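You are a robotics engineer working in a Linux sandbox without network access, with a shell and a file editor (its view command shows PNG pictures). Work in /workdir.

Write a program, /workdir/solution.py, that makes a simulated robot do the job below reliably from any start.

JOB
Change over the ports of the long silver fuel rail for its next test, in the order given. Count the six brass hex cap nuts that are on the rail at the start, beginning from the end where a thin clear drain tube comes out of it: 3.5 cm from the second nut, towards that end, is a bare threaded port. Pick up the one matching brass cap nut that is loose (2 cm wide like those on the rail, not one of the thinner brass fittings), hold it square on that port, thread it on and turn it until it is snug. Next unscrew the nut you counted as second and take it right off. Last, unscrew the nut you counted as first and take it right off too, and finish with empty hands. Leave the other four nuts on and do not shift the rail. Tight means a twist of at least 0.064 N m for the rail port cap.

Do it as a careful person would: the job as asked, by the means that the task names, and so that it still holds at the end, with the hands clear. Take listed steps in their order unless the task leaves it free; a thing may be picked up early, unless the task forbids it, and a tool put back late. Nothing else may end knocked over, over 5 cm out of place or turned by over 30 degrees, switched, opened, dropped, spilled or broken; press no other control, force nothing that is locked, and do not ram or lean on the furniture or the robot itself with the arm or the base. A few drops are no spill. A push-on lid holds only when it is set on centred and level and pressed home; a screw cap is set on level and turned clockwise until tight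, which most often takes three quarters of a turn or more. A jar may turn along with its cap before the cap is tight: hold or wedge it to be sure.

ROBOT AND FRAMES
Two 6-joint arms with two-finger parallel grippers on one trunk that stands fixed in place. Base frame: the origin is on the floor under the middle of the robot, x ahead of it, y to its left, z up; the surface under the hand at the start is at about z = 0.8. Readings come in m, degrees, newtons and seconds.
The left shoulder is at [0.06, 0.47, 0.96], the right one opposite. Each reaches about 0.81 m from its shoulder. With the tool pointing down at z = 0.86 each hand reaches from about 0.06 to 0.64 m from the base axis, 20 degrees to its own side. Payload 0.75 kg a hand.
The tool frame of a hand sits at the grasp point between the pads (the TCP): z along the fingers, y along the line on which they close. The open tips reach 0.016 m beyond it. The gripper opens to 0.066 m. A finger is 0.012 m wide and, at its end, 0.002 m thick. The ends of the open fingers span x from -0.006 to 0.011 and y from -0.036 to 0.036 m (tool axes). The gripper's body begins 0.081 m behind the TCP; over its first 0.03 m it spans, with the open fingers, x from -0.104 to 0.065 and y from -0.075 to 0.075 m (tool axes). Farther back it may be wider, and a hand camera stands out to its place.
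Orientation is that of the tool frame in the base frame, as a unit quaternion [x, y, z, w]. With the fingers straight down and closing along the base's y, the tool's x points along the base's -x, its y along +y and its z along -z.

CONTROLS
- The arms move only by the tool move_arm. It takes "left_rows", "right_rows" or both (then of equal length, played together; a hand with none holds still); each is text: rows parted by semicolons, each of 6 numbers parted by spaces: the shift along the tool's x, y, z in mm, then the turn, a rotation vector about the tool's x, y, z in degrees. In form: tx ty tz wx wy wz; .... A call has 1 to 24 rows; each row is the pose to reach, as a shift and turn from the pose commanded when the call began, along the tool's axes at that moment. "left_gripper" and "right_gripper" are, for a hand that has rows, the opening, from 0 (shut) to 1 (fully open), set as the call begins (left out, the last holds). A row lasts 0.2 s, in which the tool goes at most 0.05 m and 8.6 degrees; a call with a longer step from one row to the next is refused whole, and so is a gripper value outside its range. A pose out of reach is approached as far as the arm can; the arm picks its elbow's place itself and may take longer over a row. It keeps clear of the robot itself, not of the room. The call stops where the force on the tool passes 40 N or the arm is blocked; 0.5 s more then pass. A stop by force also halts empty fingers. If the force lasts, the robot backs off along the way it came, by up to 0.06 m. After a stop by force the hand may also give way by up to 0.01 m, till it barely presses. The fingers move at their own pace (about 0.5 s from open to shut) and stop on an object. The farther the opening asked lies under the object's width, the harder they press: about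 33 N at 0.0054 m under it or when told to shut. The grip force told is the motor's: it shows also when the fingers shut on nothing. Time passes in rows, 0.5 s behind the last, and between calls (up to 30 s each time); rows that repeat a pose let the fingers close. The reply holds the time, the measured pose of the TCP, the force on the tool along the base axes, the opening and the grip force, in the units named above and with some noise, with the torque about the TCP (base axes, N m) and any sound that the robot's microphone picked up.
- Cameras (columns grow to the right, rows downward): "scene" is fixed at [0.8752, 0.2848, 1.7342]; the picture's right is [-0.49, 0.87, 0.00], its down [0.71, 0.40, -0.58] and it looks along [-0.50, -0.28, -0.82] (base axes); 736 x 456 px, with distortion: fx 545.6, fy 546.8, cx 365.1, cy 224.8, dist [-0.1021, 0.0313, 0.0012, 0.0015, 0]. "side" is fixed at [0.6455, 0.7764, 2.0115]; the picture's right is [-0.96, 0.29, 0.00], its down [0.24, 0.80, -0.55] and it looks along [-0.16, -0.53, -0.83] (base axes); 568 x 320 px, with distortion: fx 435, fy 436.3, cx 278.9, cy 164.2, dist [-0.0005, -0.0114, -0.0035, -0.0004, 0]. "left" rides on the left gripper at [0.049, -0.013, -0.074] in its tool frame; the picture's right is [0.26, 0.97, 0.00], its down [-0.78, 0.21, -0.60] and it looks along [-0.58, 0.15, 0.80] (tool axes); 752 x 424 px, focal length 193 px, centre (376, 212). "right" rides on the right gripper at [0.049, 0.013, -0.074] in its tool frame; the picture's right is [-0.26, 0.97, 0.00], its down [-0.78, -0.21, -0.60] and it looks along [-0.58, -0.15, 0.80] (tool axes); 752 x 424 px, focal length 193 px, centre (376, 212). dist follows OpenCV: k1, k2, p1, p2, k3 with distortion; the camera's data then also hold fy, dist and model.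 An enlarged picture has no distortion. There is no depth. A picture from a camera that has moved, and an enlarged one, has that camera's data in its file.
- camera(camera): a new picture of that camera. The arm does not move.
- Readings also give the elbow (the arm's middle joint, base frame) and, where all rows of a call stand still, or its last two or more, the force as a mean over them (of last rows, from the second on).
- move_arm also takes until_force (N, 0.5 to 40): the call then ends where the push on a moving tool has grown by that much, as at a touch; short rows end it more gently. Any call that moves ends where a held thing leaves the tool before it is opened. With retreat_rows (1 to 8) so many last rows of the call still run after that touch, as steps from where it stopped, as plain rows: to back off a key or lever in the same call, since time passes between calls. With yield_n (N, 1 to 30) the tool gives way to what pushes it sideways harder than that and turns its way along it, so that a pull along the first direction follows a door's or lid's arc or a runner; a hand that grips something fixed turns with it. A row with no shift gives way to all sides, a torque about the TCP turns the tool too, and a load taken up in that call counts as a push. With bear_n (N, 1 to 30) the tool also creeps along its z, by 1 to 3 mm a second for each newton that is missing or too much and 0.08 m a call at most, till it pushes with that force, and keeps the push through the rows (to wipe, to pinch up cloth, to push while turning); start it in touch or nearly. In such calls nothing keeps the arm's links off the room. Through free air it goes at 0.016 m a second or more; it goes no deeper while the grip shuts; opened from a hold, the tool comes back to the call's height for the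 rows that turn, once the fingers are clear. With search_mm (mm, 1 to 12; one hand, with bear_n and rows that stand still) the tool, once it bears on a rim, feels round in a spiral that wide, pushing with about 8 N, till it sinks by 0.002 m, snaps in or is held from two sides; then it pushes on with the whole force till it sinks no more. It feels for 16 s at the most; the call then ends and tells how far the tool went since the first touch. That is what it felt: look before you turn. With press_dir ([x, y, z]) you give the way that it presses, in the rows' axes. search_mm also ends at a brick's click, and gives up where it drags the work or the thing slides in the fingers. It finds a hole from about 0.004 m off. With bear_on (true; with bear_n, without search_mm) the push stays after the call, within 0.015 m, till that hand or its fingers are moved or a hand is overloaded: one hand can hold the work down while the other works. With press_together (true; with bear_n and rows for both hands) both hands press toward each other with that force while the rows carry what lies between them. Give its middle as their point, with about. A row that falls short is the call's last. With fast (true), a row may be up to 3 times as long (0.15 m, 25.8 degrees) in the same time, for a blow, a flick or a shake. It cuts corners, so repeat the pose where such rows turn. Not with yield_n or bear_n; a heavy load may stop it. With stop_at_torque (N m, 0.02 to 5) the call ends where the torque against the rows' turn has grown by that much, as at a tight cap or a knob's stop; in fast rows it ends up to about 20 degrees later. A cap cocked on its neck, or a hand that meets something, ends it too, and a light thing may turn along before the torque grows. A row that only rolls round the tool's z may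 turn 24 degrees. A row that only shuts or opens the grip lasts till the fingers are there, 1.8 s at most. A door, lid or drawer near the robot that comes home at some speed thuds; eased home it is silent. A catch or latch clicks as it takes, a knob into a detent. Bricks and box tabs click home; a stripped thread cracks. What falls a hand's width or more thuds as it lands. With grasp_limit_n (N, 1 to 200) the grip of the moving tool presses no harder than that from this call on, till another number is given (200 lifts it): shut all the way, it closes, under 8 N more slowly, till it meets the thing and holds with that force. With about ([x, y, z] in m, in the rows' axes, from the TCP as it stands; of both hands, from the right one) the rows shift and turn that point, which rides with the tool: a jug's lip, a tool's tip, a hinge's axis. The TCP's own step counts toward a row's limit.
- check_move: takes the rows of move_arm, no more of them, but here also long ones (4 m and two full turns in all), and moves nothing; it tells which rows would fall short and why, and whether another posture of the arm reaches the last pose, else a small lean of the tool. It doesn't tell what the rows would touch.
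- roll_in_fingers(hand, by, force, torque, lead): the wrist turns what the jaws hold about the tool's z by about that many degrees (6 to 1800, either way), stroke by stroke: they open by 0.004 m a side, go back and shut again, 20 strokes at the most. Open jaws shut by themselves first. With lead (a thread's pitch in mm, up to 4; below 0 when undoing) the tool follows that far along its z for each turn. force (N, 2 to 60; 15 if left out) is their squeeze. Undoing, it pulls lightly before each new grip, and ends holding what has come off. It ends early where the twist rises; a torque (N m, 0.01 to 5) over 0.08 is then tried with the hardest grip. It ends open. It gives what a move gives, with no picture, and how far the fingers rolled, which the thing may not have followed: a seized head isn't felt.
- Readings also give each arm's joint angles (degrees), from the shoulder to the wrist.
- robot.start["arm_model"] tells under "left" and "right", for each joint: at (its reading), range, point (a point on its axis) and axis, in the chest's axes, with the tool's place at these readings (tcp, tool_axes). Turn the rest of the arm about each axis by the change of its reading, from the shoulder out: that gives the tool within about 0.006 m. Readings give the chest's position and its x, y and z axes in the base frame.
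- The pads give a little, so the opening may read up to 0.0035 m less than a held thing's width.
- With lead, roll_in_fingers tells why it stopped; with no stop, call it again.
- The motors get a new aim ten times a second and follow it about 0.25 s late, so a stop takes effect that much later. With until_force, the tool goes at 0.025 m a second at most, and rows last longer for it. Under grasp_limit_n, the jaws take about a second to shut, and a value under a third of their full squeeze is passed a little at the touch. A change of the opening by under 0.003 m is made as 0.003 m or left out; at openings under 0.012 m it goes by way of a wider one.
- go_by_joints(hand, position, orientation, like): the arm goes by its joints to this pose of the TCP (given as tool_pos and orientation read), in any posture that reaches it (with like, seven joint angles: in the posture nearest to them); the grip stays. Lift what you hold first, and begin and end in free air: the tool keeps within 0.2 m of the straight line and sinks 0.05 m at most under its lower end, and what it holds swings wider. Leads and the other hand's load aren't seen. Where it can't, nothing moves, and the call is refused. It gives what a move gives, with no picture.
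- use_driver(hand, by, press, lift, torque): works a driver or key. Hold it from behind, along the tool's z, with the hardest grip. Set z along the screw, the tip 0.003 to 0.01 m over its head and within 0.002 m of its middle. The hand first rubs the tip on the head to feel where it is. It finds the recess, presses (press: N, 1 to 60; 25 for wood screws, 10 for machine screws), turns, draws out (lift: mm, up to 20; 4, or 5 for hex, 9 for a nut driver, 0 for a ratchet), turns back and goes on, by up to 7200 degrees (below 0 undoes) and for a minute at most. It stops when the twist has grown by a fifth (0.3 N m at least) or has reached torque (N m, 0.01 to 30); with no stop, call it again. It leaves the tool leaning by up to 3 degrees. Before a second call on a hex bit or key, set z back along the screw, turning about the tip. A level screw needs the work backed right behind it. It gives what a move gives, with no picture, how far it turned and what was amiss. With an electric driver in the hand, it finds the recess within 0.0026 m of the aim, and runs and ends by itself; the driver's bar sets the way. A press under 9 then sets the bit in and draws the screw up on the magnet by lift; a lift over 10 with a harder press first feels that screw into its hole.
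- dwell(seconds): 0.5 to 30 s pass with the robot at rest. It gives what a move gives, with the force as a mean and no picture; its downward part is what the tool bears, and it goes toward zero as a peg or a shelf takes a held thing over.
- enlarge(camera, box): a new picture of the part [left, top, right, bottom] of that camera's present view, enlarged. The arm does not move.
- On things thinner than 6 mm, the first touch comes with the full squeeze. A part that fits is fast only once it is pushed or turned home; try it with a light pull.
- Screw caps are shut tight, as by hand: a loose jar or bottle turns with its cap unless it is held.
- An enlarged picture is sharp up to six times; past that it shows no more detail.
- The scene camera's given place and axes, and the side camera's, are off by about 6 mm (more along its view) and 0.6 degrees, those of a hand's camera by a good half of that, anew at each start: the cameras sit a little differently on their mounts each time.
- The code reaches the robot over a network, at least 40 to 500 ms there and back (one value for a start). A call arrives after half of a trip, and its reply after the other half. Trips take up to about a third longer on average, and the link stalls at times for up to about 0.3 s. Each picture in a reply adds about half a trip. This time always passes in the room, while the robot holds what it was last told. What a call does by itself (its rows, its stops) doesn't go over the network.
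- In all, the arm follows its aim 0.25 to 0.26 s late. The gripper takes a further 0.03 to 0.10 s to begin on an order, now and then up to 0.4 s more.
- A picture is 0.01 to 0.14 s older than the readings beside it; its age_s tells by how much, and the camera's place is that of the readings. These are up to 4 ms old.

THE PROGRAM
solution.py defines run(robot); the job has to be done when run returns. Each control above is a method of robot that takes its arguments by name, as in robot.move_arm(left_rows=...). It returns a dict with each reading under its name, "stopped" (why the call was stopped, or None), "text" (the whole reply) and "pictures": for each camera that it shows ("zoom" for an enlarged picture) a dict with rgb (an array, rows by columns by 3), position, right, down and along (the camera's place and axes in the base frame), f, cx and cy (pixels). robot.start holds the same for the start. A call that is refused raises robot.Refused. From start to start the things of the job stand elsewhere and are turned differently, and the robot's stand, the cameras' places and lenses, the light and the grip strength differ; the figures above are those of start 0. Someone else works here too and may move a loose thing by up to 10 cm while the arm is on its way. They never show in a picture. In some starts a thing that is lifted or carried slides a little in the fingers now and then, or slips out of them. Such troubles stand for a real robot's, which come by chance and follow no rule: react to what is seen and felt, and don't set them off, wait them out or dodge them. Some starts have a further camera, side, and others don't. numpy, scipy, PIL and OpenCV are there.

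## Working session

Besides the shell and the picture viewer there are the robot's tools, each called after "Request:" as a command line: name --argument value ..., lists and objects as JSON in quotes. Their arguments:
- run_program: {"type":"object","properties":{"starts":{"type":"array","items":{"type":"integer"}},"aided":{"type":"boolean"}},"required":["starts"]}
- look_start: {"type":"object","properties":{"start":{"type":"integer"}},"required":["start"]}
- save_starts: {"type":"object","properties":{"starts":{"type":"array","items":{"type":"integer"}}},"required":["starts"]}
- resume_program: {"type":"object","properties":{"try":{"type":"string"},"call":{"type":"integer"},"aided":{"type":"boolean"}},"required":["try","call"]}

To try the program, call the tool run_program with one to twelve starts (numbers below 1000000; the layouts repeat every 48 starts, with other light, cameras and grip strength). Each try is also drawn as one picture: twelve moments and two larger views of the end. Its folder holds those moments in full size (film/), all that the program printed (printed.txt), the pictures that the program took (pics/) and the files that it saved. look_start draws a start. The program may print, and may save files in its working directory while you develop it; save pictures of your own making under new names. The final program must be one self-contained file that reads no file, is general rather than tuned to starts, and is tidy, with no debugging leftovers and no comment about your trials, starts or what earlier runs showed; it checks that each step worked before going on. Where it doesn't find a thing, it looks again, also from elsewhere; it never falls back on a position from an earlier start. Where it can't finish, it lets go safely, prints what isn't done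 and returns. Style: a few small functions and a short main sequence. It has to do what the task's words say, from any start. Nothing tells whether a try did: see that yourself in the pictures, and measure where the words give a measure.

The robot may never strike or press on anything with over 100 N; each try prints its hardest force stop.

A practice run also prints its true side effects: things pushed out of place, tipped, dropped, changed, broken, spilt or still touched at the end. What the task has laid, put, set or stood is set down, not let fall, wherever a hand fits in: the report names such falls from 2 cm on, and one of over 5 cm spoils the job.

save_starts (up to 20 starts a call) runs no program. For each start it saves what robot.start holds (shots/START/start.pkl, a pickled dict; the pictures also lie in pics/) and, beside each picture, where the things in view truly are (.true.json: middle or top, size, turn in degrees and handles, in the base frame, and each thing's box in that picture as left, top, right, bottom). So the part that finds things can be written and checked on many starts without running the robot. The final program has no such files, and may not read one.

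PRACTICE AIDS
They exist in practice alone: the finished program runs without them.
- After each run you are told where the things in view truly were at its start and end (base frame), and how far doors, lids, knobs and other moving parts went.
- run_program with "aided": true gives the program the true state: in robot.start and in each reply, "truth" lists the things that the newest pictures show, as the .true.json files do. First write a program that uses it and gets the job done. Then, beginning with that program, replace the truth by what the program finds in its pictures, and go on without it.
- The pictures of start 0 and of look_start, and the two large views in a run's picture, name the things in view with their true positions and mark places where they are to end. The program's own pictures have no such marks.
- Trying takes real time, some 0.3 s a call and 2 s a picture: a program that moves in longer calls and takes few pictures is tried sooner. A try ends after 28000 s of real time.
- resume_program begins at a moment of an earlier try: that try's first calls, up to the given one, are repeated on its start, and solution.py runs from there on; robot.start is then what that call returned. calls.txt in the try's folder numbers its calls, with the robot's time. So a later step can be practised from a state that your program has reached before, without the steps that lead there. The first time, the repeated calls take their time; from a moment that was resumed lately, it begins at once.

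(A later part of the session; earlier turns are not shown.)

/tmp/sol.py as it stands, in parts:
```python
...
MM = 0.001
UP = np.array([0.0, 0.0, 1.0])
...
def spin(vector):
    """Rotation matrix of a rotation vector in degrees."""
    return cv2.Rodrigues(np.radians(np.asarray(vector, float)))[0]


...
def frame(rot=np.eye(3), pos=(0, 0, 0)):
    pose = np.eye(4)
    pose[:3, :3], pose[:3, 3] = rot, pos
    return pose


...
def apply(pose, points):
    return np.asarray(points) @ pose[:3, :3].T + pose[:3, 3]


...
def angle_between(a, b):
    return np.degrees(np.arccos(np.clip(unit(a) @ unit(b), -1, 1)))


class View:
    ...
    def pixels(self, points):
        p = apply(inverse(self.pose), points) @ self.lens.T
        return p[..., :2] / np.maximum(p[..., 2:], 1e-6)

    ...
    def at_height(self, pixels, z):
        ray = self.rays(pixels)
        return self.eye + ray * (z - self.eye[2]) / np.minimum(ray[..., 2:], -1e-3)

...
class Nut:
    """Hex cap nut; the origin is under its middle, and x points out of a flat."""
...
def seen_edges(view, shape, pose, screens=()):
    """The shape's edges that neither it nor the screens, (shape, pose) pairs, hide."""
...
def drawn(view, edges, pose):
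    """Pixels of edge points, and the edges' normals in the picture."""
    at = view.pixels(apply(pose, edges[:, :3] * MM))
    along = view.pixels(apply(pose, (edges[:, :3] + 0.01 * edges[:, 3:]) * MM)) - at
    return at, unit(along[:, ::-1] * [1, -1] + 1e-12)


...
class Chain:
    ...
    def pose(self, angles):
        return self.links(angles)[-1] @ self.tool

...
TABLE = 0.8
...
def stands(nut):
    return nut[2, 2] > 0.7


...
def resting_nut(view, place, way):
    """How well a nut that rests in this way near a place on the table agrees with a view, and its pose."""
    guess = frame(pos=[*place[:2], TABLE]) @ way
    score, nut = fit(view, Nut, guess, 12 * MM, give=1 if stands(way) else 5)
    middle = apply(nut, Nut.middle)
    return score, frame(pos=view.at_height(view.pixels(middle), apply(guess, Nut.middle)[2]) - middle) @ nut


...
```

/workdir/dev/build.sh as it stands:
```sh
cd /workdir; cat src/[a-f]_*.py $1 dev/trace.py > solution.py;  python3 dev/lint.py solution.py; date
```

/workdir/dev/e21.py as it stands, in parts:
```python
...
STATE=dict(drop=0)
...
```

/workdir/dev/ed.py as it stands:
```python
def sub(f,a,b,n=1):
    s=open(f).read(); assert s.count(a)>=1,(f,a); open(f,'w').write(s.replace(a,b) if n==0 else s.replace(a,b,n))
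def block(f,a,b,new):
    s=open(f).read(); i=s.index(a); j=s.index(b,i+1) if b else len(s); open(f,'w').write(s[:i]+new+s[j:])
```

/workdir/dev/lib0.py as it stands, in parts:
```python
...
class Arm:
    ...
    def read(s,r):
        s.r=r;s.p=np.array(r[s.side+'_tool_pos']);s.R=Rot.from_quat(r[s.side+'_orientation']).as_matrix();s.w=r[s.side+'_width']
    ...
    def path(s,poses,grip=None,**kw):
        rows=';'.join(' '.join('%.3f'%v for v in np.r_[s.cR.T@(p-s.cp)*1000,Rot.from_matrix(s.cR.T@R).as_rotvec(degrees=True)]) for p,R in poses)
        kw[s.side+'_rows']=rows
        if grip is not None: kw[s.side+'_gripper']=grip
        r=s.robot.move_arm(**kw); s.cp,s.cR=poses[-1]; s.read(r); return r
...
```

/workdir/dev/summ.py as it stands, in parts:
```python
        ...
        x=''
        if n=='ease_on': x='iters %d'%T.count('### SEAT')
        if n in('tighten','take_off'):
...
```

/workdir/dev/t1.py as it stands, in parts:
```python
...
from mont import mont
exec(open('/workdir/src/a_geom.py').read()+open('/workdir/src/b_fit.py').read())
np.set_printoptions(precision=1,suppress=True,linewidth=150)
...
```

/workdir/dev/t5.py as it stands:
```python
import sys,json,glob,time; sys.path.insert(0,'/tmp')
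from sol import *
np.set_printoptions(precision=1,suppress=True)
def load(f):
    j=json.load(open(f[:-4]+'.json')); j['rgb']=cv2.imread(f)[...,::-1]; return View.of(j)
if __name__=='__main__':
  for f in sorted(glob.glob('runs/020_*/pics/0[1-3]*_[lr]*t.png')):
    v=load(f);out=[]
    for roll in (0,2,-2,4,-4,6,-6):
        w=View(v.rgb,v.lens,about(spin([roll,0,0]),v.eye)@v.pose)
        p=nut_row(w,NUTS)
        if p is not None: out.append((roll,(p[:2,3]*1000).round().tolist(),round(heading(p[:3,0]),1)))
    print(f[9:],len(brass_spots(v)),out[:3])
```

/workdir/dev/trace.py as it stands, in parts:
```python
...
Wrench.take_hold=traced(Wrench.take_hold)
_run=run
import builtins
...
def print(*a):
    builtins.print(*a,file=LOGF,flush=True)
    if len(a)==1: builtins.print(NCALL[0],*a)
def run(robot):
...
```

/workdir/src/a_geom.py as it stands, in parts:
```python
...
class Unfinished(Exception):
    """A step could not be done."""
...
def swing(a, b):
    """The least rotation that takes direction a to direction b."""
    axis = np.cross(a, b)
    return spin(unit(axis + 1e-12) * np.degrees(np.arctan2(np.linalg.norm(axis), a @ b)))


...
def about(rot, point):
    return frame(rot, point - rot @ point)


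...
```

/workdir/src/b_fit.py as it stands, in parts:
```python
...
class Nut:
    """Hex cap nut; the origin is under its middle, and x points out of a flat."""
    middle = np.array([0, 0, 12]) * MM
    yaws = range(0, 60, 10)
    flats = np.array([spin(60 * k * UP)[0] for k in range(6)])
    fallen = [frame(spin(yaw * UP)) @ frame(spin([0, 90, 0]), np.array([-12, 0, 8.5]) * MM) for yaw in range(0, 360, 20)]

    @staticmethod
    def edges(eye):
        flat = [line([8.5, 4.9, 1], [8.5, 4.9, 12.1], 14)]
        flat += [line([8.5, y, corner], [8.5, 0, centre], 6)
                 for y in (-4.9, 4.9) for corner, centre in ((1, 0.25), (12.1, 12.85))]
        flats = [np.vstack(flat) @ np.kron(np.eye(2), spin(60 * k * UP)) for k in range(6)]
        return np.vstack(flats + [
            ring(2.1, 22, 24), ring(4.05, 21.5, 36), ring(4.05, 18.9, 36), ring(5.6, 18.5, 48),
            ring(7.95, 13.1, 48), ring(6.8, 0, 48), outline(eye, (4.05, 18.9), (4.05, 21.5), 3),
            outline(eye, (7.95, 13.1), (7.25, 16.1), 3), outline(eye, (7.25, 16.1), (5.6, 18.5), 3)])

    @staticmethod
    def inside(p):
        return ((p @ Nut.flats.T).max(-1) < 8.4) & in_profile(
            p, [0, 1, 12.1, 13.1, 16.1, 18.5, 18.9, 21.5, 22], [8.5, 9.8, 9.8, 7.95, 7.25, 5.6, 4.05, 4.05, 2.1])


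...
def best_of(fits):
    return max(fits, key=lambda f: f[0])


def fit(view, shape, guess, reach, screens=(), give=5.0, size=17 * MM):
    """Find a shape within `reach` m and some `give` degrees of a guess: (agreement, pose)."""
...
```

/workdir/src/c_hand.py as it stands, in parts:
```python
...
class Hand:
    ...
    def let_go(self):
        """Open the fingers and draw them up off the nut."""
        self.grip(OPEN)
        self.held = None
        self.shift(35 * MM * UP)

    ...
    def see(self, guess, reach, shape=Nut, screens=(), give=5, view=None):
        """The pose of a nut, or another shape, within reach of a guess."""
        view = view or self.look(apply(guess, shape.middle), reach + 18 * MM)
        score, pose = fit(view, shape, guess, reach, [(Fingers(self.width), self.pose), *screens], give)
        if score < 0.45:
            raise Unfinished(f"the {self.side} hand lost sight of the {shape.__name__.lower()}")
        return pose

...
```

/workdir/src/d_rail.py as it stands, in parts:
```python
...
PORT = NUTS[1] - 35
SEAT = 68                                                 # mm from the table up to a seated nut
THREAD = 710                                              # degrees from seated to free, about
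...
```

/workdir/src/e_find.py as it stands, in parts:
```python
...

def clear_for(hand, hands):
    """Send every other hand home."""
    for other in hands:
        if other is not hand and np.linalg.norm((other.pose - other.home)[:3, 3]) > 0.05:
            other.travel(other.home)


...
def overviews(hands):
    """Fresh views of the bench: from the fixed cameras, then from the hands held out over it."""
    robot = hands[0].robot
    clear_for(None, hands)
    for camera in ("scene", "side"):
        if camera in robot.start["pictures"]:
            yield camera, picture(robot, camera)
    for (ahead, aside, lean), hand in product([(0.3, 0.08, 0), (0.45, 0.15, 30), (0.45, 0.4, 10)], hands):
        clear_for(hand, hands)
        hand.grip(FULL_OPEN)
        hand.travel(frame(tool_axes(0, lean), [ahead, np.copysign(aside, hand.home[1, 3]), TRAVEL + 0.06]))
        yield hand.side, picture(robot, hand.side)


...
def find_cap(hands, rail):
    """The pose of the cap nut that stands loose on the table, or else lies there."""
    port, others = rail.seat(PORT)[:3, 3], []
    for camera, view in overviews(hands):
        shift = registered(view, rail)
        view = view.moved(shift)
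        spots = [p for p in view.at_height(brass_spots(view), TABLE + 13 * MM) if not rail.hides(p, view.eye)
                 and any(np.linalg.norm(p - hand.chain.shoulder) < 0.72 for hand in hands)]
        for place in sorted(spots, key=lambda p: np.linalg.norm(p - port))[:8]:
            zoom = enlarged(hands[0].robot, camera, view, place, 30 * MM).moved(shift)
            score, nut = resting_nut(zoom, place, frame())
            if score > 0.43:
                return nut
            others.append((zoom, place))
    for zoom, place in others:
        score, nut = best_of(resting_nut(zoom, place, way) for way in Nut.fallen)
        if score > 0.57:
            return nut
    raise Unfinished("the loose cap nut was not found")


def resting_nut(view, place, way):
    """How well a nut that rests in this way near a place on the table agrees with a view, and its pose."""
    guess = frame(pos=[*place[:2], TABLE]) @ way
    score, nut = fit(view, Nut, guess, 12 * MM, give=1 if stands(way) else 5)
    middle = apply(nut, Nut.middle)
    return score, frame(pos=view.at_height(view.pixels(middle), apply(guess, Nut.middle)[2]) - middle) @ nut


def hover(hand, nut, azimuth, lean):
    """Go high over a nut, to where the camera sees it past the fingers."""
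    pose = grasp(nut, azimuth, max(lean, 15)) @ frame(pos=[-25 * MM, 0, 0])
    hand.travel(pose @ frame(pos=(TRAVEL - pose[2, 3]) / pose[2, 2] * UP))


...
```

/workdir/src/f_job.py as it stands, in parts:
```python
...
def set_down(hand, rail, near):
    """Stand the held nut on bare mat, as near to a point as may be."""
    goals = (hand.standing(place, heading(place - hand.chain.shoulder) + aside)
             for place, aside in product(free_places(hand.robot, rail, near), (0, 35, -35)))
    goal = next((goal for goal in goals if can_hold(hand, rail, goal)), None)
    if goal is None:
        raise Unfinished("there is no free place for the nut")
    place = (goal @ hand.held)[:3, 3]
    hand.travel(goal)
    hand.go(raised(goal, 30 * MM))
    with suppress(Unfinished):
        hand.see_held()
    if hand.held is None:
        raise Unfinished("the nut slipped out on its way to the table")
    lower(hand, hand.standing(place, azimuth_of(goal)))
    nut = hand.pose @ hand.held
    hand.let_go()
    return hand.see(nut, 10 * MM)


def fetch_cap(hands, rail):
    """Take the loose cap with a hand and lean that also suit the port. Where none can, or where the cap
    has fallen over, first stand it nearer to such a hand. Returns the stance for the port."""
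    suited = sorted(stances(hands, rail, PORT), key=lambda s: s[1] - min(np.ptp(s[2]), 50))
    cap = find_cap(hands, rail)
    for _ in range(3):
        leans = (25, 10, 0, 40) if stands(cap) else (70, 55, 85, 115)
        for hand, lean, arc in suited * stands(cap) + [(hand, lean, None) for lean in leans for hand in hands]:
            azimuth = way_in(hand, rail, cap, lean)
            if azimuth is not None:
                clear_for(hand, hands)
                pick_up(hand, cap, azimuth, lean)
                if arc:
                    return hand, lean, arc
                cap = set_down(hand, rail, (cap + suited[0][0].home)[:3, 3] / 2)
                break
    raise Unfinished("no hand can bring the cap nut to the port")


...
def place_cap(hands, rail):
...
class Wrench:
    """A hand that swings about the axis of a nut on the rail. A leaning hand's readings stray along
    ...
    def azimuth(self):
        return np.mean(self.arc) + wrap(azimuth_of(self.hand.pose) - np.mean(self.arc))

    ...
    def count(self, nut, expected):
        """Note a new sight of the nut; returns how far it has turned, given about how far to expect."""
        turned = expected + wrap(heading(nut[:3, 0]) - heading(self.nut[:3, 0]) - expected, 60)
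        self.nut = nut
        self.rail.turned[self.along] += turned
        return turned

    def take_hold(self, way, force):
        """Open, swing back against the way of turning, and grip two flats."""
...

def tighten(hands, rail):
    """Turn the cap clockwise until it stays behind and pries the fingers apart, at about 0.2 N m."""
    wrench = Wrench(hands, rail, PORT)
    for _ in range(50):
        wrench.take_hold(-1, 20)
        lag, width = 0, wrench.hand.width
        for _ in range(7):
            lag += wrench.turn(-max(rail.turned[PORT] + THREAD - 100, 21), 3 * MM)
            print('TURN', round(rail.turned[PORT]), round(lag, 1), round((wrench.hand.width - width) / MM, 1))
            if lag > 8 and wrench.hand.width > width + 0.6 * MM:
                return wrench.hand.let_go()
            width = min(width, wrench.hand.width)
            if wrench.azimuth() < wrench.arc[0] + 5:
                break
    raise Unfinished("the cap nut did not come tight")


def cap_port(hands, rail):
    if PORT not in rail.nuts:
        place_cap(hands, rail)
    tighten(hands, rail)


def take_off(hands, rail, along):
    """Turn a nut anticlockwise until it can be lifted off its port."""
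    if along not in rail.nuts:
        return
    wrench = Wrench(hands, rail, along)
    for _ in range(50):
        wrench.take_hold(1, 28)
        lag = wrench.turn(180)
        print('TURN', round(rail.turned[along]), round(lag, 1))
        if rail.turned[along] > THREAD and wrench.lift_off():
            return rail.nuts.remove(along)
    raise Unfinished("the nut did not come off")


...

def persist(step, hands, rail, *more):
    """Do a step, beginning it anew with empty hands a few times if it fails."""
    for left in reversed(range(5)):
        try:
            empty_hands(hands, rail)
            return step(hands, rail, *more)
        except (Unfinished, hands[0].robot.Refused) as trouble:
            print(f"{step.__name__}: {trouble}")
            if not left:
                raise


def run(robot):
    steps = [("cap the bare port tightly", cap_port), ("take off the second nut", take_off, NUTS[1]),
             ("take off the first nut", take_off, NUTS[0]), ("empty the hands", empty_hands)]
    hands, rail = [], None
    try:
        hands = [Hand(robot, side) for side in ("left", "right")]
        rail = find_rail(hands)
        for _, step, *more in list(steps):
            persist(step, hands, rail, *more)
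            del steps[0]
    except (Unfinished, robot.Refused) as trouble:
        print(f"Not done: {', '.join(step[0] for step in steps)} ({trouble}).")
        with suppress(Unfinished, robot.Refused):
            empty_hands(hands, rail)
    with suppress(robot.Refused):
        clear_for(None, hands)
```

Request:
run_program --starts '[58,61,57,65]' --aided true

```text
start 58: the program ran to its end; ended at 421 s after 371 calls; force stops 0; side effects: rail cap tipped; picture: runs/022_start58/film.png
truly, at the start (base frame, m): fuel rail assembly middle [0.466, -0.085, 0.844], turned 2.0 degrees; rail port cap middle [0.3, -0.15, 0.811], turned -90.0 degrees; holder drain tube middle [0.49, -0.117, 0.845]; rail port cap middle [0.554, -0.199, 0.879], turned 2.0 degrees; rail port cap middle [0.556, -0.235, 0.879], turned 2.0 degrees; rail port cap middle [0.547, -0.051, 0.879], turned 2.0 degrees; rail port cap middle [0.538, 0.13, 0.879], turned 2.0 degrees; rail port cap middle [0.56, -0.312, 0.879], turned 2.0 degrees; rail port cap middle [0.561, -0.348, 0.879], turned 2.0 degrees; large centring ring middle [0.683, -0.132, 0.807], turned -90.0 degrees; drilled centring ring middle [0.689, -0.245, 0.807], turned -90.0 degrees
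truly, at the end (base frame, m): fuel rail assembly middle [0.466, -0.085, 0.844], turned 2.0 degrees; rail port cap middle [0.561, -0.348, 0.879], turned 2.0 degrees; rail port cap middle [0.56, -0.312, 0.879], turned 2.0 degrees; rail port cap middle [0.556, -0.235, 0.879], turned 2.0 degrees; socket latch button middle [0.6, -0.665, 0.883], slid to -0.0 (shut 0.0, open 0.004); rail port cap middle [0.554, -0.199, 0.879], turned 2.0 degrees; clip jaw lever middle [0.635, 0.39, 0.804], turned to -0.0 degrees (shut 0.0, open 26.0); rail port cap middle [0.332, 0.168, 0.809], turned 34.0 degrees; crocodile clip middle [0.635, 0.377, 0.804], turned -90.0 degrees; clip jaw lever middle [0.67, 0.396, 0.804], turned to -0.0 degrees (shut 0.0, open 26.0); crocodile clip middle [0.676, 0.387, 0.804], turned -90.0 degrees; rail port cap middle [0.538, 0.13, 0.879], turned 2.0 degrees; holder drain tube middle [0.49, -0.117, 0.845]; A15 big round plug middle [0.694, 0.364, 0.809], turned 5.0 degrees; wiring loom middle [0.701, 0.605, 0.818], turned -90.0 degrees; two-clip lead middle [0.655, 0.277, 0.802]
truly, parts that move: clip jaw lever turns from 0 (shut) to 26 (open) degrees: -0 at the start, -0 to -0 on the way, -0 at the end; clip jaw lever turns from 0 (shut) to 26 (open) degrees: -0 at the start, -0 to -0 on the way, -0 at the end; socket latch button slides from 0 (shut) to 4 (open) mm: -0 at the start, -0 to -0 on the way, -0 at the end; clip jaw lever turns from 0 (shut) to 26 (open) degrees: -0 at the start, -0 to -0 on the way, -0 at the end; test key slides from 0 (shut) to 2 (open) mm: -0 at the start, -0 to -0 on the way, -0 at the end
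10 CAP [ 290.  -160.7  800. ] axis [0. 0. 1.] 15
28 DROP
32 cap_port: the nut slipped out of the fingers
118 CAP [ 298.4 -185.7  811.3] axis [-0.2  0.9 -0.2] 102
146 cap_port: the right hand lost sight of the nut
228 cap_port: the loose cap nut was not found
312 cap_port: the loose cap nut was not found
369 CAP [592.8  15.4 800. ] axis [0. 0. 1.] 66
369 cap_port: no hand can bring the cap nut to the port
369 Not done: cap the bare port tightly, take off the second nut, take off the first nut, empty the hands (no hand can bring the cap nut to the port).
REAL 1528 s

start 61: the program ran to its end; ended at 418 s after 346 calls; force stops 0; side effects: rail cap tipped; rail cap on the floor; picture: runs/022_start61/film.png
truly, at the start (base frame, m): fuel rail assembly middle [0.568, 0.134, 0.844], turned 178.0 degrees; rail port cap middle [0.485, 0.106, 0.879], turned 178.0 degrees; rail port cap middle [0.489, 0.254, 0.879], turned 178.0 degrees; rail port cap middle [0.49, 0.291, 0.879], turned 178.0 degrees; rail port cap middle [0.48, -0.076, 0.879], turned 178.0 degrees; rail port cap middle [0.4, 0.0, 0.811], turned -90.0 degrees; rail drain tube middle [0.314, -0.176, 0.797]; holder drain tube middle [0.546, 0.167, 0.845]; rail port cap middle [0.492, 0.368, 0.879], turned 178.0 degrees; rail port cap middle [0.493, 0.404, 0.879], turned 178.0 degrees
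truly, at the end (base frame, m): fuel rail assembly middle [0.568, 0.134, 0.844], turned 178.0 degrees; rail port cap middle [0.493, 0.404, 0.879], turned 178.0 degrees; rail port cap middle [0.492, 0.368, 0.879], turned 178.0 degrees; rail port cap middle [0.49, 0.291, 0.879], turned 178.0 degrees; rail port cap middle [0.489, 0.254, 0.879], turned 178.0 degrees; socket latch button middle [0.7, -0.515, 0.883], slid to -0.0 (shut 0.0, open 0.004); rail drain tube middle [0.314, -0.176, 0.797]; holder drain tube middle [0.546, 0.167, 0.845]; rail port cap middle [0.485, 0.106, 0.879], turned 178.0 degrees; test key middle [0.708, -0.639, 0.863], slid to -0.0 (shut 0.0, open 0.002); rail port cap middle [0.48, -0.076, 0.879], turned 178.0 degrees
truly, parts that move: socket latch button slides from 0 (shut) to 4 (open) mm: -0 at the start, -0 to -0 on the way, -0 at the end; test key slides from 0 (shut) to 2 (open) mm: -0 at the start, -0 to -0 on the way, -0 at the end; clip jaw lever turns from 0 (shut) to 26 (open) degrees: -0 at the start, -0 to -0 on the way, -0 at the end; power key slides from 0 (shut) to 2 (open) mm: -0 at the start, -0 to -0 on the way, -0 at the end
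9 CAP [406.8  -1.6 800. ] axis [0. 0. 1.] 89
25 DROP
29 cap_port: the nut slipped out of the fingers
107 cap_port: the loose cap nut was not found
190 cap_port: the loose cap nut was not found
266 cap_port: the loose cap nut was not found
344 cap_port: the loose cap nut was not found
344 Not done: cap the bare port tightly, take off the second nut, take off the first nut, empty the hands (the loose cap nut was not found).
REAL 2398 s

start 57: the program ran to its end; ended at 235 s after 197 calls; force stops 0; side effects: none; picture: runs/022_start57/film.png
truly, at the start (base frame, m): fuel rail assembly middle [0.548, 0.139, 0.844], turned -180.0 degrees; rail port cap middle [0.464, 0.256, 0.879], turned -180.0 degrees; rail port cap middle [0.464, 0.292, 0.879], turned -180.0 degrees; rail port cap middle [0.463, 0.369, 0.879], turned -180.0 degrees; rail port cap middle [0.466, 0.108, 0.879], turned -180.0 degrees; rail port cap middle [0.468, -0.074, 0.879], turned -180.0 degrees; rail port cap middle [0.462, 0.405, 0.879], turned -180.0 degrees; rail drain tube middle [0.303, -0.188, 0.816]; rail port cap middle [0.35, 0.05, 0.811], turned -90.0 degrees; holder drain tube middle [0.525, 0.172, 0.845]
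truly, at the end (base frame, m): fuel rail assembly middle [0.548, 0.139, 0.844], turned -180.0 degrees; rail port cap middle [0.462, 0.405, 0.879], turned -180.0 degrees; rail port cap middle [0.463, 0.369, 0.879], turned -180.0 degrees; rail port cap middle [0.464, 0.292, 0.879], turned -180.0 degrees; rail port cap middle [0.464, 0.256, 0.879], turned -180.0 degrees; socket latch button middle [0.65, -0.465, 0.883], slid to -0.0 (shut 0.0, open 0.004); rail drain tube middle [0.303, -0.188, 0.816]; test key middle [0.658, -0.589, 0.863], slid to -0.0 (shut 0.0, open 0.002); holder drain tube middle [0.525, 0.172, 0.845]; power key middle [0.658, -0.644, 0.863], slid to -0.0 (shut 0.0, open 0.002); rail port cap middle [0.466, 0.108, 0.879], turned -180.0 degrees; crocodile clip middle [0.685, 0.577, 0.804], turned -90.0 degrees; clip jaw lever middle [0.685, 0.59, 0.804], turned to -0.0 degrees (shut 0.0, open 26.0); two-clip lead middle [0.705, 0.477, 0.802]; ohm key middle [0.707, -0.618, 0.863], slid to -0.0 (shut 0.0, open 0.002); two-clip lead middle [0.711, 0.475, 0.803]
truly, parts that move: clip jaw lever turns from 0 (shut) to 26 (open) degrees: -0 at the start, -0 to -0 on the way, -0 at the end; test key slides from 0 (shut) to 2 (open) mm: -0 at the start, -0 to -0 on the way, -0 at the end; power key slides from 0 (shut) to 2 (open) mm: -0 at the start, -0 to -0 on the way, -0 at the end; socket latch button slides from 0 (shut) to 4 (open) mm: -0 at the start, -0 to -0 on the way, -0 at the end; ohm key slides from 0 (shut) to 2 (open) mm: -0 at the start, -0 to -0 on the way, -0 at the end
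9 CAP [358.7  46.3 800. ] axis [-0. -0.  1.] -108
27 DROP
31 cap_port: the nut slipped out of the fingers
115 CAP [401.  113.2 810.8] axis [ 0.1 -1.  -0.2] -84
149 cap_port: the left hand lost sight of the nut
153 CAP [341.4 219.3 800. ] axis [-0. -0.  1.] -112
194 PLACED
REAL 541 s

start 65: the program ran to its end; ended at 354 s after 286 calls; force stops 0; side effects: none; picture: runs/022_start65/film.png
truly, at the start (base frame, m): fuel rail assembly middle [0.513, -0.033, 0.844], turned 0.0 degrees; rail port cap middle [0.35, -0.1, 0.811], turned -90.0 degrees; rail port cap middle [0.593, 0.18, 0.879], turned 0.0 degrees; rail port cap middle [0.595, -0.002, 0.879], turned 0.0 degrees; holder drain tube middle [0.536, -0.066, 0.845]; rail port cap middle [0.597, -0.151, 0.879], turned 0.0 degrees; rail port cap middle [0.597, -0.187, 0.879], turned 0.0 degrees; rail port cap middle [0.598, -0.264, 0.879], turned 0.0 degrees; rail port cap middle [0.598, -0.3, 0.879], turned 0.0 degrees; two-clip lead housing middle [0.701, 0.216, 0.808], turned -179.0 degrees
truly, at the end (base frame, m): fuel rail assembly middle [0.513, -0.033, 0.844], turned 0.0 degrees; rail port cap middle [0.598, -0.3, 0.879], turned 0.0 degrees; rail port cap middle [0.598, -0.264, 0.879], turned 0.0 degrees; socket latch button middle [0.65, -0.615, 0.883], slid to -0.0 (shut 0.0, open 0.004); clip jaw lever middle [0.685, 0.44, 0.804], turned to -0.0 degrees (shut 0.0, open 26.0); rail port cap middle [0.597, -0.187, 0.879], turned 0.0 degrees; crocodile clip middle [0.685, 0.427, 0.804], turned -90.0 degrees; rail port cap middle [0.593, 0.18, 0.879], turned 0.0 degrees; rail port cap middle [0.597, -0.151, 0.879], turned 0.0 degrees; clip jaw lever middle [0.72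, 0.446, 0.804], turned to -0.0 degrees (shut 0.0, open 26.0); crocodile clip middle [0.726, 0.437, 0.804], turned -90.0 degrees; test key middle [0.658, -0.739, 0.863], slid to -0.0 (shut 0.0, open 0.002); two-clip lead middle [0.705, 0.327, 0.802]
truly, parts that move: clip jaw lever turns from 0 (shut) to 26 (open) degrees: -0 at the start, -0 to -0 on the way, -0 at the end; clip jaw lever turns from 0 (shut) to 26 (open) degrees: -0 at the start, -0 to -0 on the way, -0 at the end; socket latch button slides from 0 (shut) to 4 (open) mm: -0 at the start, -0 to -0 on the way, -0 at the end; test key slides from 0 (shut) to 2 (open) mm: -0 at the start, -0 to -0 on the way, -0 at the end; clip jaw lever turns from 0 (shut) to 26 (open) degrees: -0 at the start, -0 to -0 on the way, -0 at the end
10 CAP [354.1 -95.7 800. ] axis [0. 0. 1.] 26
30 DROP
34 cap_port: the nut slipped out of the fingers
104 CAP [ 373.7 -177.8  808.4] axis [-0.1  1.   0. ] 96
132 cap_port: the right hand lost sight of the nut
203 CAP [368.1 149.  808.7] axis [ 0.9  0.5 -0. ] 30
241 SET DOWN [435.4 426.9 794.2]
283 PLACED
REAL 526 s
```

```bash
cd /workdir; awk '$1>147 && $1<=228 && $2=="fit" && $4>0.47' runs/022_start58/log.txt | cut -c1-75 | head -20; awk '$1>147 && $1<228 && $2=="fit"' runs/022_start58/log.txt | grep "\[3[1-5].\.. 1[5-8]" | cut -c1-60; grep -B1 "^CAP .592" runs/022_start58/log.txt | cut -c1-130
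```

```text
 228   fit Nut 0.49 [582.3 183.8 805.6] tilt [53.7 19.7] yaw -3.1 d [ 4.7  
 228   fit Nut 0.51 [ 610.8 -388.5  818.7] tilt [ 53.5 -20.3] yaw -17.2 d [
 228   fit Nut 0.51 [ 624.  -449.6  809.6] tilt [ 52.5 -22.8] yaw 6.7 d [10
 151   fit Nut 0.18 [318.6 157.8 792.3] tilt [-0.3  0.5] yaw
 152   fit Nut 0.18 [318.8 158.  792.7] tilt [-0.2  0.5] yaw
 173   fit Nut 0.25 [327.  157.8 819.5] tilt [ 0.6 -0.5] yaw
 181   fit Nut 0.33 [346.3 159.4 804.1] tilt [-0.4  0. ] yaw
 369   fit Nut 0.43 [600.4  20.7 791.3] tilt [0.2 0.4] yaw 12.3 d [ 2.5  0.8 -8.7] 
CAP [592.8  15.4 800. ] axis [0. 0. 1.] 66
```

```bash
cd /workdir && cat src/[a-f]_*.py > /tmp/sol.py && cat > dev/t6.py <<'EOF'
from t5 import *
T=np.array([.332,.168,.809]);ims=[]
for f in sorted(glob.glob('runs/022_start58/pics/*zoom.png')):
    n=int(f.split('/')[-1][:3])
    if not 165<n<260: continue
    v=load(f);c=v.at_height(np.array(v.rgb.shape[1::-1])/2,.812)
    if np.linalg.norm(c-T)<0.04:
        t=time.time();R=[resting_nut(v,c,w) for w in Nut.fallen];s,P=best_of(R)
        print(n,v.eye*1000,c*1000,round(s,2),P[:3,2],round(time.time()-t,1))
        im=v.rgb[...,::-1].copy()
        for p in drawn(v,seen_edges(v,Nut,P),P)[0]: cv2.circle(im,tuple(int(x) for x in p),1,(0,255,0),-1)
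        h,w=im.shape[:2];ims.append(cv2.resize(im[:,w//2-h//2:w//2+h//2],(300,300)))
cv2.imwrite('dev/m.png',np.hstack(ims[:5]))
EOF
PYTHONPATH=dev python3 dev/t6.py
```

```text
Traceback (most recent call last):
  File "/workdir/dev/t6.py", line 1, in <module>
    from t5 import *
  File "/workdir/dev/t5.py", line 2, in <module>
    from sol import *
  File "/tmp/sol.py", line 5, in <module>
    import cv2
ModuleNotFoundError: No module named 'cv2'
```

```bash
cd /workdir && python3 dev/t6.py
```

```text
168 [331.9  51.1 858.2] [325.1 177.9 812. ] 0.43 [-0.1  1.  -0.2] 9.0
174 [ 926.1  419.8 1481.1] [326.  153.8 812. ] 0.42 [-0. -1. -0.] 10.3
175 [ 926.1  419.8 1481.1] [328.3 170.1 812. ] 0.41 [-0. -1. -0.] 9.9
183 [ 987.7 -428.6 1540.8] [323.7 159.7 812. ] 0.43 [-1.   0.1 -0.2] 8.9
197 [ 252.    69.5 1129.3] [339.6 167.2 812. ] 0.4 [0.9 0.4 0. ] 8.7
206 [ 252.   -67.7 1127.9] [354.8 169.6 812. ] 0.44 [0.5 0.9 0. ] 9.2
```

View /workdir/dev/m.png

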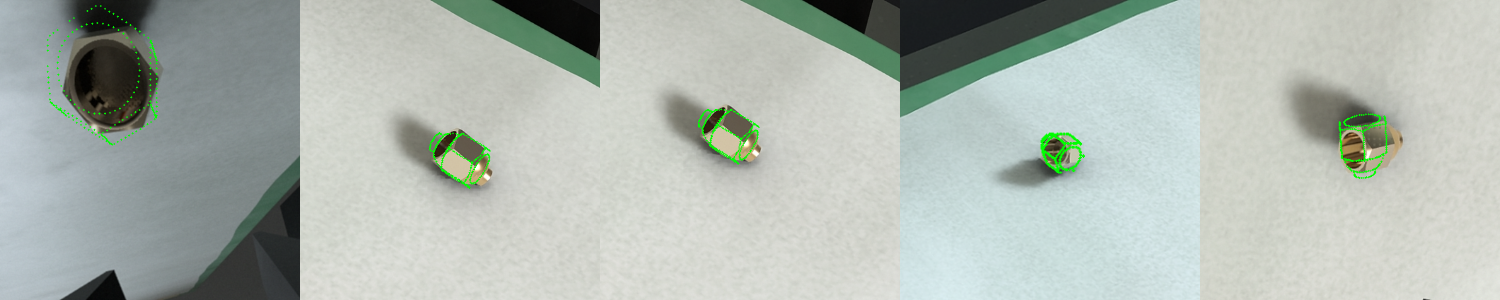

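```bash
cd /workdir && cat > /tmp/e.py <<'EOF'
import sys; sys.path.insert(0,'dev')
from ed import *
f='src/b_fit.py'
block(f,'    fallen = ','\n\n    @staticmethod','''    fallen = [spin(yaw * UP) @ spin([0, tipped, 0]) for tipped, yaw in product((90, 116), range(0, 360, 20))]''')
f='src/e_find.py'
block(f,'def resting_nut(','def hover(','''def resting_nut(view, place, axes):
    """How well a nut that rests with these axes near a place on the table agrees with a view, and its pose."""
    height, give = (Nut.middle[2], 1) if stands(axes) else (8.5 * MM, 8)
    score, nut = fit(view, Nut, frame(axes, np.r_[place[:2], height] - axes @ Nut.middle), 12 * MM, give=give)
    middle = apply(nut, Nut.middle)
    return score, frame(pos=view.at_height(view.pixels(middle), height) - middle) @ nut


''')
sub(f,'resting_nut(zoom, place, frame())','resting_nut(zoom, place, np.eye(3))')
sub(f,'resting_nut(zoom, place, way) for way in','resting_nut(zoom, place, axes) for axes in')
sub('src/f_job.py','(70, 55, 85, 115)','(70, 55, 85, 115, 140)')
EOF
python3 /tmp/e.py; cat src/[a-f]_*.py > /tmp/sol.py; python3 dev/t6.py
```

```text
168 [331.9  51.1 858.2] [325.1 177.9 812. ] 0.0 [1. 0. 0.] 18.3
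174 [ 926.1  419.8 1481.1] [326.  153.8 812. ] 0.0 [1. 0. 0.] 15.6
175 [ 926.1  419.8 1481.1] [328.3 170.1 812. ] 0.0 [1. 0. 0.] 19.3
183 [ 987.7 -428.6 1540.8] [323.7 159.7 812. ] 0.0 [1. 0. 0.] 17.4
197 [ 252.    69.5 1129.3] [339.6 167.2 812. ] 0.0 [1. 0. 0.] 18.5
206 [ 252.   -67.7 1127.9] [354.8 169.6 812. ] 0.0 [1. 0. 0.] 18.0
```

```bash
cd /workdir && cat > /tmp/e.py <<'EOF'
import sys; sys.path.insert(0,'dev')
from ed import *
sub('src/e_find.py','(Nut.middle[2], 1) if stands(axes) else (8.5 * MM, 8)','(TABLE + 12 * MM, 1) if stands(axes) else (TABLE + 8.5 * MM, 8)')
sub('src/f_job.py','(70, 55, 85, 115, 140)','angle_between(cap[:3, 2], UP) + np.array([-34, -20, 0, 25])')
EOF
python3 /tmp/e.py; cat src/[a-f]_*.py > /tmp/sol.py; python3 dev/t6.py
```

```text
168 [331.9  51.1 858.2] [325.1 177.9 812. ] 0.85 [-0.1  0.9 -0.4] 16.7
174 [ 926.1  419.8 1481.1] [326.  153.8 812. ] 0.75 [-0.2  0.8 -0.5] 19.9
175 [ 926.1  419.8 1481.1] [328.3 170.1 812. ] 0.77 [-0.3  0.8 -0.5] 17.7
183 [ 987.7 -428.6 1540.8] [323.7 159.7 812. ] 0.73 [-0.3  0.8 -0.5] 15.9
197 [ 252.    69.5 1129.3] [339.6 167.2 812. ] 0.83 [-0.2  0.8 -0.5] 18.1
206 [ 252.   -67.7 1127.9] [354.8 169.6 812. ] 0.76 [-0.2  0.8 -0.5] 15.0
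```

```bash
cd /workdir && cat > /tmp/e.py <<'EOF'
import sys,re; sys.path.insert(0,'dev')
from ed import *
f='src/e_find.py'
sub(f,'if score > 0.43:','if score > (0.43 if camera in FIXED else 0.5):')
sub(f,'if score > 0.57:','if score > 0.6:')
sub(f,'for camera in ("scene", "side"):','for camera in FIXED:')
sub(f,'def clear_for(','''FIXED = ("scene", "side")


def clear_for(''')
f='src/f_job.py'
s=open(f).read(); s=re.sub(r" *print\('(###|TURN).*\n","",s); open(f,'w').write(s)
sub(f,'''    nut = hand.pose @ hand.held
    hand.let_go()
    return hand.see(nut, 10 * MM)''','''    nut = hand.pose @ hand.held
    hand.let_go()
    return hand.see(about(swing(nut[:3, 2], UP), nut[:3, 3]) @ nut, 10 * MM)''')
block(f,'def tighten(','def take_off(','''def tighten(hands, rail):
    """Turn the cap clockwise until it stays behind and pries the fingers apart, at about 0.2 N m.
    Returns whether it ran down its thread before that."""
    wrench = Wrench(hands, rail, PORT)
    for _ in range(40):
        wrench.take_hold(-1, 20)
        lag, width = 0, wrench.hand.width
        for _ in range(7):
            lag += wrench.turn(-max(rail.turned[PORT] + THREAD - 100, 21), 3 * MM)
            if lag > 8 and wrench.hand.width > width + 0.6 * MM:
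                wrench.hand.let_go()
                print(f"The cap nut came tight after {-rail.turned[PORT]:.0f} degrees.")
                return -rail.turned[PORT] > 0.6 * THREAD
            width = min(width, wrench.hand.width)
            if wrench.azimuth() < wrench.arc[0] + 5:
                break
    return False


''')
sub(f,'''def persist(''','''def cap_port(hands, rail):
    """Set the cap on the port and tighten it. If it binds early or finds no thread, it comes off again."""
    if PORT not in rail.nuts:
        place_cap(hands, rail)
    if not tighten(hands, rail):
        rail.turned[PORT] = THREAD
        take_off(hands, rail, PORT)
        raise Unfinished("the cap nut did not run home on its thread")


def persist(''')
sub(f,'''        for _, step, *more in list(steps):
            persist(step, hands, rail, *more)
            del steps[0]''','''        for _, step, *more in list(steps):
            persist(step, hands, rail, *more)
            print(f"Done: {steps.pop(0)[0]}.")''')
f='dev/trace.py'
sub(f,'_run=run','''_turn=Wrench.turn
def turn(w,by,push=0.0):
    w0=w.hand.width;r=_turn(w,by,push);print('TURN',round(w.rail.turned[w.along]),round(r,1),round((w.hand.width-w0)/MM,1));return r
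Wrench.turn=turn
_run=run''')
sub(f,"if len(a)==1:","if len(a)==1 and not a[0].startswith('Done'):")
sub('dev/summ.py',"T.count('### SEAT')","T.count('fit Port')")
EOF
python3 /tmp/e.py
cat > dev/e22.py <<'EOF'

# ==== injected faults: go_by_joints always refused after the start; the first tightening is reported as bound
_tighten=tighten;STATE=dict(n=0)
def tighten(hands,rail):
    STATE['n']+=1
    if STATE['n']==1:
        w=Wrench(hands,rail,PORT)
        for _ in range(2): w.take_hold(-1,20);w.turn(-200,3*MM)
        return False
    return _tighten(hands,rail)
_find_rail=find_rail
def find_rail(hands):
    r=hands[0].robot
    def refuse(**k): raise r.Refused('no')
    r.go_by_joints=refuse
    return _find_rail(hands)
EOF
sh dev/build.sh dev/e22.py
```

```text
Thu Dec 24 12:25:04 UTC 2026
```

Request:
run_program --starts '[58,51]' --aided true

```text
start 58: the program ran to its end; ended at 112 s after 64 calls; force stops 0; side effects: none; picture: runs/023_start58/film.png
truly, at the start (base frame, m): fuel rail assembly middle [0.466, -0.085, 0.844], turned 2.0 degrees; rail port cap middle [0.3, -0.15, 0.811], turned -90.0 degrees; holder drain tube middle [0.49, -0.117, 0.845]; rail port cap middle [0.554, -0.199, 0.879], turned 2.0 degrees; rail port cap middle [0.556, -0.235, 0.879], turned 2.0 degrees; rail port cap middle [0.547, -0.051, 0.879], turned 2.0 degrees; rail port cap middle [0.538, 0.13, 0.879], turned 2.0 degrees; rail port cap middle [0.56, -0.312, 0.879], turned 2.0 degrees; rail port cap middle [0.561, -0.348, 0.879], turned 2.0 degrees; large centring ring middle [0.683, -0.132, 0.807], turned -90.0 degrees; drilled centring ring middle [0.689, -0.245, 0.807], turned -90.0 degrees
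truly, at the end (base frame, m): fuel rail assembly middle [0.466, -0.085, 0.844], turned 2.0 degrees; rail port cap middle [0.561, -0.348, 0.879], turned 2.0 degrees; rail port cap middle [0.56, -0.312, 0.879], turned 2.0 degrees; rail port cap middle [0.556, -0.235, 0.879], turned 2.0 degrees; socket latch button middle [0.6, -0.665, 0.883], slid to -0.0 (shut 0.0, open 0.004); rail port cap middle [0.554, -0.199, 0.879], turned 2.0 degrees; rail port cap middle [0.3, -0.15, 0.811], turned -90.0 degrees; holder drain tube middle [0.49, -0.117, 0.845]
truly, parts that move: clip jaw lever turns from 0 (shut) to 26 (open) degrees: -0 at the start, -0 to -0 on the way, -0 at the end; clip jaw lever turns from 0 (shut) to 26 (open) degrees: -0 at the start, -0 to -0 on the way, -0 at the end; socket latch button slides from 0 (shut) to 4 (open) mm: -0 at the start, -0 to -0 on the way, -0 at the end; clip jaw lever turns from 0 (shut) to 26 (open) degrees: -0 at the start, -0 to -0 on the way, -0 at the end
14 cap_port: the left hand does not see the nut
30 cap_port: the left hand lost sight of the nut
42 cap_port: the left hand does not see the nut
52 cap_port: the left hand does not see the nut
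62 cap_port: the left hand does not see the nut
62 Not done: cap the bare port tightly, take off the second nut, take off the first nut, empty the hands (the left hand does not see the nut).
REAL 112 s

start 51: the program ran to its end; ended at 716 s after 441 calls; force stops 0; side effects: none; picture: runs/023_start51/film.png
truly, at the start (base frame, m): fuel rail assembly middle [0.477, 0.047, 0.844], turned -179.0 degrees; rail port cap middle [0.391, 0.163, 0.879], turned -179.0 degrees; rail port cap middle [0.39, 0.199, 0.879], turned -179.0 degrees; rail port cap middle [0.396, 0.014, 0.879], turned -179.0 degrees; rail port cap middle [0.388, 0.276, 0.879], turned -179.0 degrees; holder drain tube middle [0.454, 0.079, 0.845]; rail port cap middle [0.401, -0.167, 0.879], turned -179.0 degrees; rail port cap middle [0.386, 0.312, 0.879], turned -179.0 degrees; rail port cap middle [0.3, 0.0, 0.811], turned -90.0 degrees; rail drain tube middle [0.239, -0.3, 0.838]; small centring ring middle [0.684, 0.121, 0.807], turned -90.0 degrees; large centring ring middle [0.683, 0.018, 0.807], turned -90.0 degrees; two-clip lead housing middle [0.651, 0.316, 0.808], turned -179.0 degrees
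truly, at the end (base frame, m): fuel rail assembly middle [0.477, 0.047, 0.844], turned -179.0 degrees; rail port cap middle [0.386, 0.312, 0.879], turned -179.0 degrees; rail port cap middle [0.388, 0.276, 0.879], turned -179.0 degrees; rail drain tube middle [0.239, -0.3, 0.838]; socket latch button middle [0.6, -0.515, 0.883], slid to -0.0 (shut 0.0, open 0.004); rail port cap middle [0.39, 0.199, 0.879], turned -179.0 degrees; rail port cap middle [0.391, 0.163, 0.879], turned -179.0 degrees; crocodile clip middle [0.635, 0.527, 0.804], turned -90.0 degrees; clip jaw lever middle [0.635, 0.54, 0.804], turned to -0.0 degrees (shut 0.0, open 26.0); rail port cap middle [0.521, -0.211, 0.811], turned -150.0 degrees; rail port cap middle [0.515, 0.211, 0.811], turned -118.0 degrees; two-clip lead middle [0.654, 0.427, 0.802]; two-clip lead middle [0.661, 0.425, 0.803]; clip jaw lever middle [0.67, 0.546, 0.804], turned to -0.0 degrees (shut 0.0, open 26.0); crocodile clip middle [0.676, 0.537, 0.804], turned -90.0 degrees; two-clip lead housing middle [0.651, 0.316, 0.808], turned -179.0 degrees
truly, parts that move: clip jaw lever turns from 0 (shut) to 26 (open) degrees: -0 at the start, -0 to -0 on the way, -0 at the end; clip jaw lever turns from 0 (shut) to 26 (open) degrees: -0 at the start, -0 to -0 on the way, -0 at the end; socket latch button slides from 0 (shut) to 4 (open) mm: -0 at the start, -0 to -0 on the way, -0 at the end; test key slides from 0 (shut) to 2 (open) mm: -0 at the start, -0 to -0 on the way, -0 at the end; power key slides from 0 (shut) to 2 (open) mm: -0 at the start, -0 to -0 on the way, -0 at the end; ohm key slides from 0 (shut) to 2 (open) mm: -0 at the start, -0 to -0 on the way, -0 at the end; clip jaw lever turns from 0 (shut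) to 26 (open) degrees: -0 at the start, -0 to -0 on the way, -0 at the end
116 cap_port: the cap nut did not run home on its thread
268 The cap nut came tight after 720 degrees.
REAL 1366 s
```

```bash
cd /workdir; sed -n '10,42p' runs/023_start58/log.txt | cut -c1-330
```

```text
  10   fit Nut 0.67 [ 296.  -155.3  806.2] tilt [0.1 0. ] yaw -17.4 d [5.5 7.2 6.2] 
>> pick_up [-47.416, 45.0]
  11 l t10 [ 351.2  470.  1041.9] az 0 strain [ 1.  -1.1  1.1] F [7.1, -0.8, -0.6] Tz -0.03 w 25.1 0.1  
  12 l t14 [ 205.8  349.8 1301.2] az -12 strain [ 146.4  119.1 -258.2] F [1.7, 1.8, -6.4] Tz -0.27 w 25.1 0.0  ["left hand out of reach, approached as far as the arm can: row 15 (row 15: the arm can't take that pose from this posture; short by 0.021 m and 3.0 degrees)"]
  13 l t15 [ 206.7  349.6 1302.8] az -13 strain [ 145.5  119.3 -259.8] F [1.2, 1.8, -0.6] Tz -0.32 w 25.1 0.1  ["left hand out of reach, approached as far as the arm can: row 1 (row 1: the arm can't take that pose from this posture; short by 0.027 m and 3.0 degrees)"]
>> spot []
cap_port: the left hand does not see the nut
>> place_cap []
>> stances [146.7]
<< STANCE [('left', 50, array([-79., -13.])), ('left', 45, array([-70., -22.]))]
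>> find_cap []
  15 l t16 [ 206.5  349.7 1302.8] az -13 strain [ 0.2 -0.1  0. ] F [1.7, 1.0, 1.4] Tz -0.33 w 25.1 0.0  ["left hand out of reach, approached as far as the arm can: row 1 (row 1: the arm can't take that pose from this posture; short by 0.028 m and 4.0 degrees)"]
  16 l t18 [ 251.2  341.3 1253.7] az -8 strain [-44.5   8.3  49.1] F [-3.6, 1.8, -12.8] Tz 0.08 w 25.1 0.1  
  18   fit Nut 0.00 [ 386.3 -192.8  800. ] tilt [0. 0.] yaw 0.0 d [0. 0. 0.] 
  19   fit Nut 0.68 [ 295.3 -155.9  805.5] tilt [0. 0.] yaw -17.5 d [4.8 6.5 5.5] 
>> pick_up [-47.544, 45.0]
  20 l t21 [ 251.4  341.4 1254.5] az -8 strain [-0.2 -0.1 -0.8] F [-4.3, 2.9, -10.9] Tz 0.1 w 25.1 0.0  
  21 l t22 [ 194.3  338.5 1289.2] az -16 strain [ 56.9   2.8 -35.5] F [2.8, -0.1, 10.7] Tz -0.1 w 25.1 0.1  ["left hand out of reach, approached as far as the arm can: row 3 (row 3: the arm can't take that pose from this posture; short by 0.015 m and 3.0 degrees)"]
  22 l t25 [ 254.1  232.7 1090.6] az -29 strain [ -2.9 108.6 163.1] F [-1.1, 0.5, 6.3] Tz -0.05 w 25.1 0.1  
>> spot []
  24   fit Nut 0.65 [ 293.9 -143.6  789.5] tilt [ 0.6 -1.7] yaw -17.7 d [  3.7  -8.6 -10.5] tool [  83.2 -151.3  451.7] ax [-35.5 -26.4]
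  25 l t32 [276.1 216.2 888.4] az -23 strain [  16.4 -363.7   16.1] F [-7.3, 9.2, 1.4] Tz -0.11 w 25.1 0.1  
  26 l t34 [289.9 103.8 824.1] az -32 strain [   2.6 -251.3   80.4] F [-5.4, 10.6, 4.5] Tz 0.06 w 25.1 0.1  
  27   fit Nut 0.70 [ 293.7 -149.4  802.5] tilt [0.1 0.7] yaw -18.2 d [-3.3  3.1  1.1] tool [ -88.6 -199.8  129.8] ax [-24.5 -15. ]
  28 l t41 [302.9   5.  834.3] az -45 strain [ -33.3 -259.    80. ] F [-1.0, 6.2, 6.0] Tz -0.02 w 25.1 0.1  
  29 l t43 [300.   -7.1 839.3] az -48 strain [ -30.4 -246.9   75. ] F [-1.5, 5.0, 5.2] Tz -0.24 w 25.1 0.1  
>> line_up [-48.192, 45.0, 0.024]
  30   fit Nut 0.18 [ 291.7 -142.7  793.1] tilt [ -1.6 -11.2] yaw -19.0 d [-2.   6.4 -6.2] tool [-34.  -96.2 100.9] ax [-52.3  -8.6]
cap_port: the left hand lost sight of the nut
>> place_cap []
>> stances [146.7]
<< STANCE [('left', 50, array([-76., -16.])), ('left', 45, array([-67., -25.]))]
>> find_cap []
```

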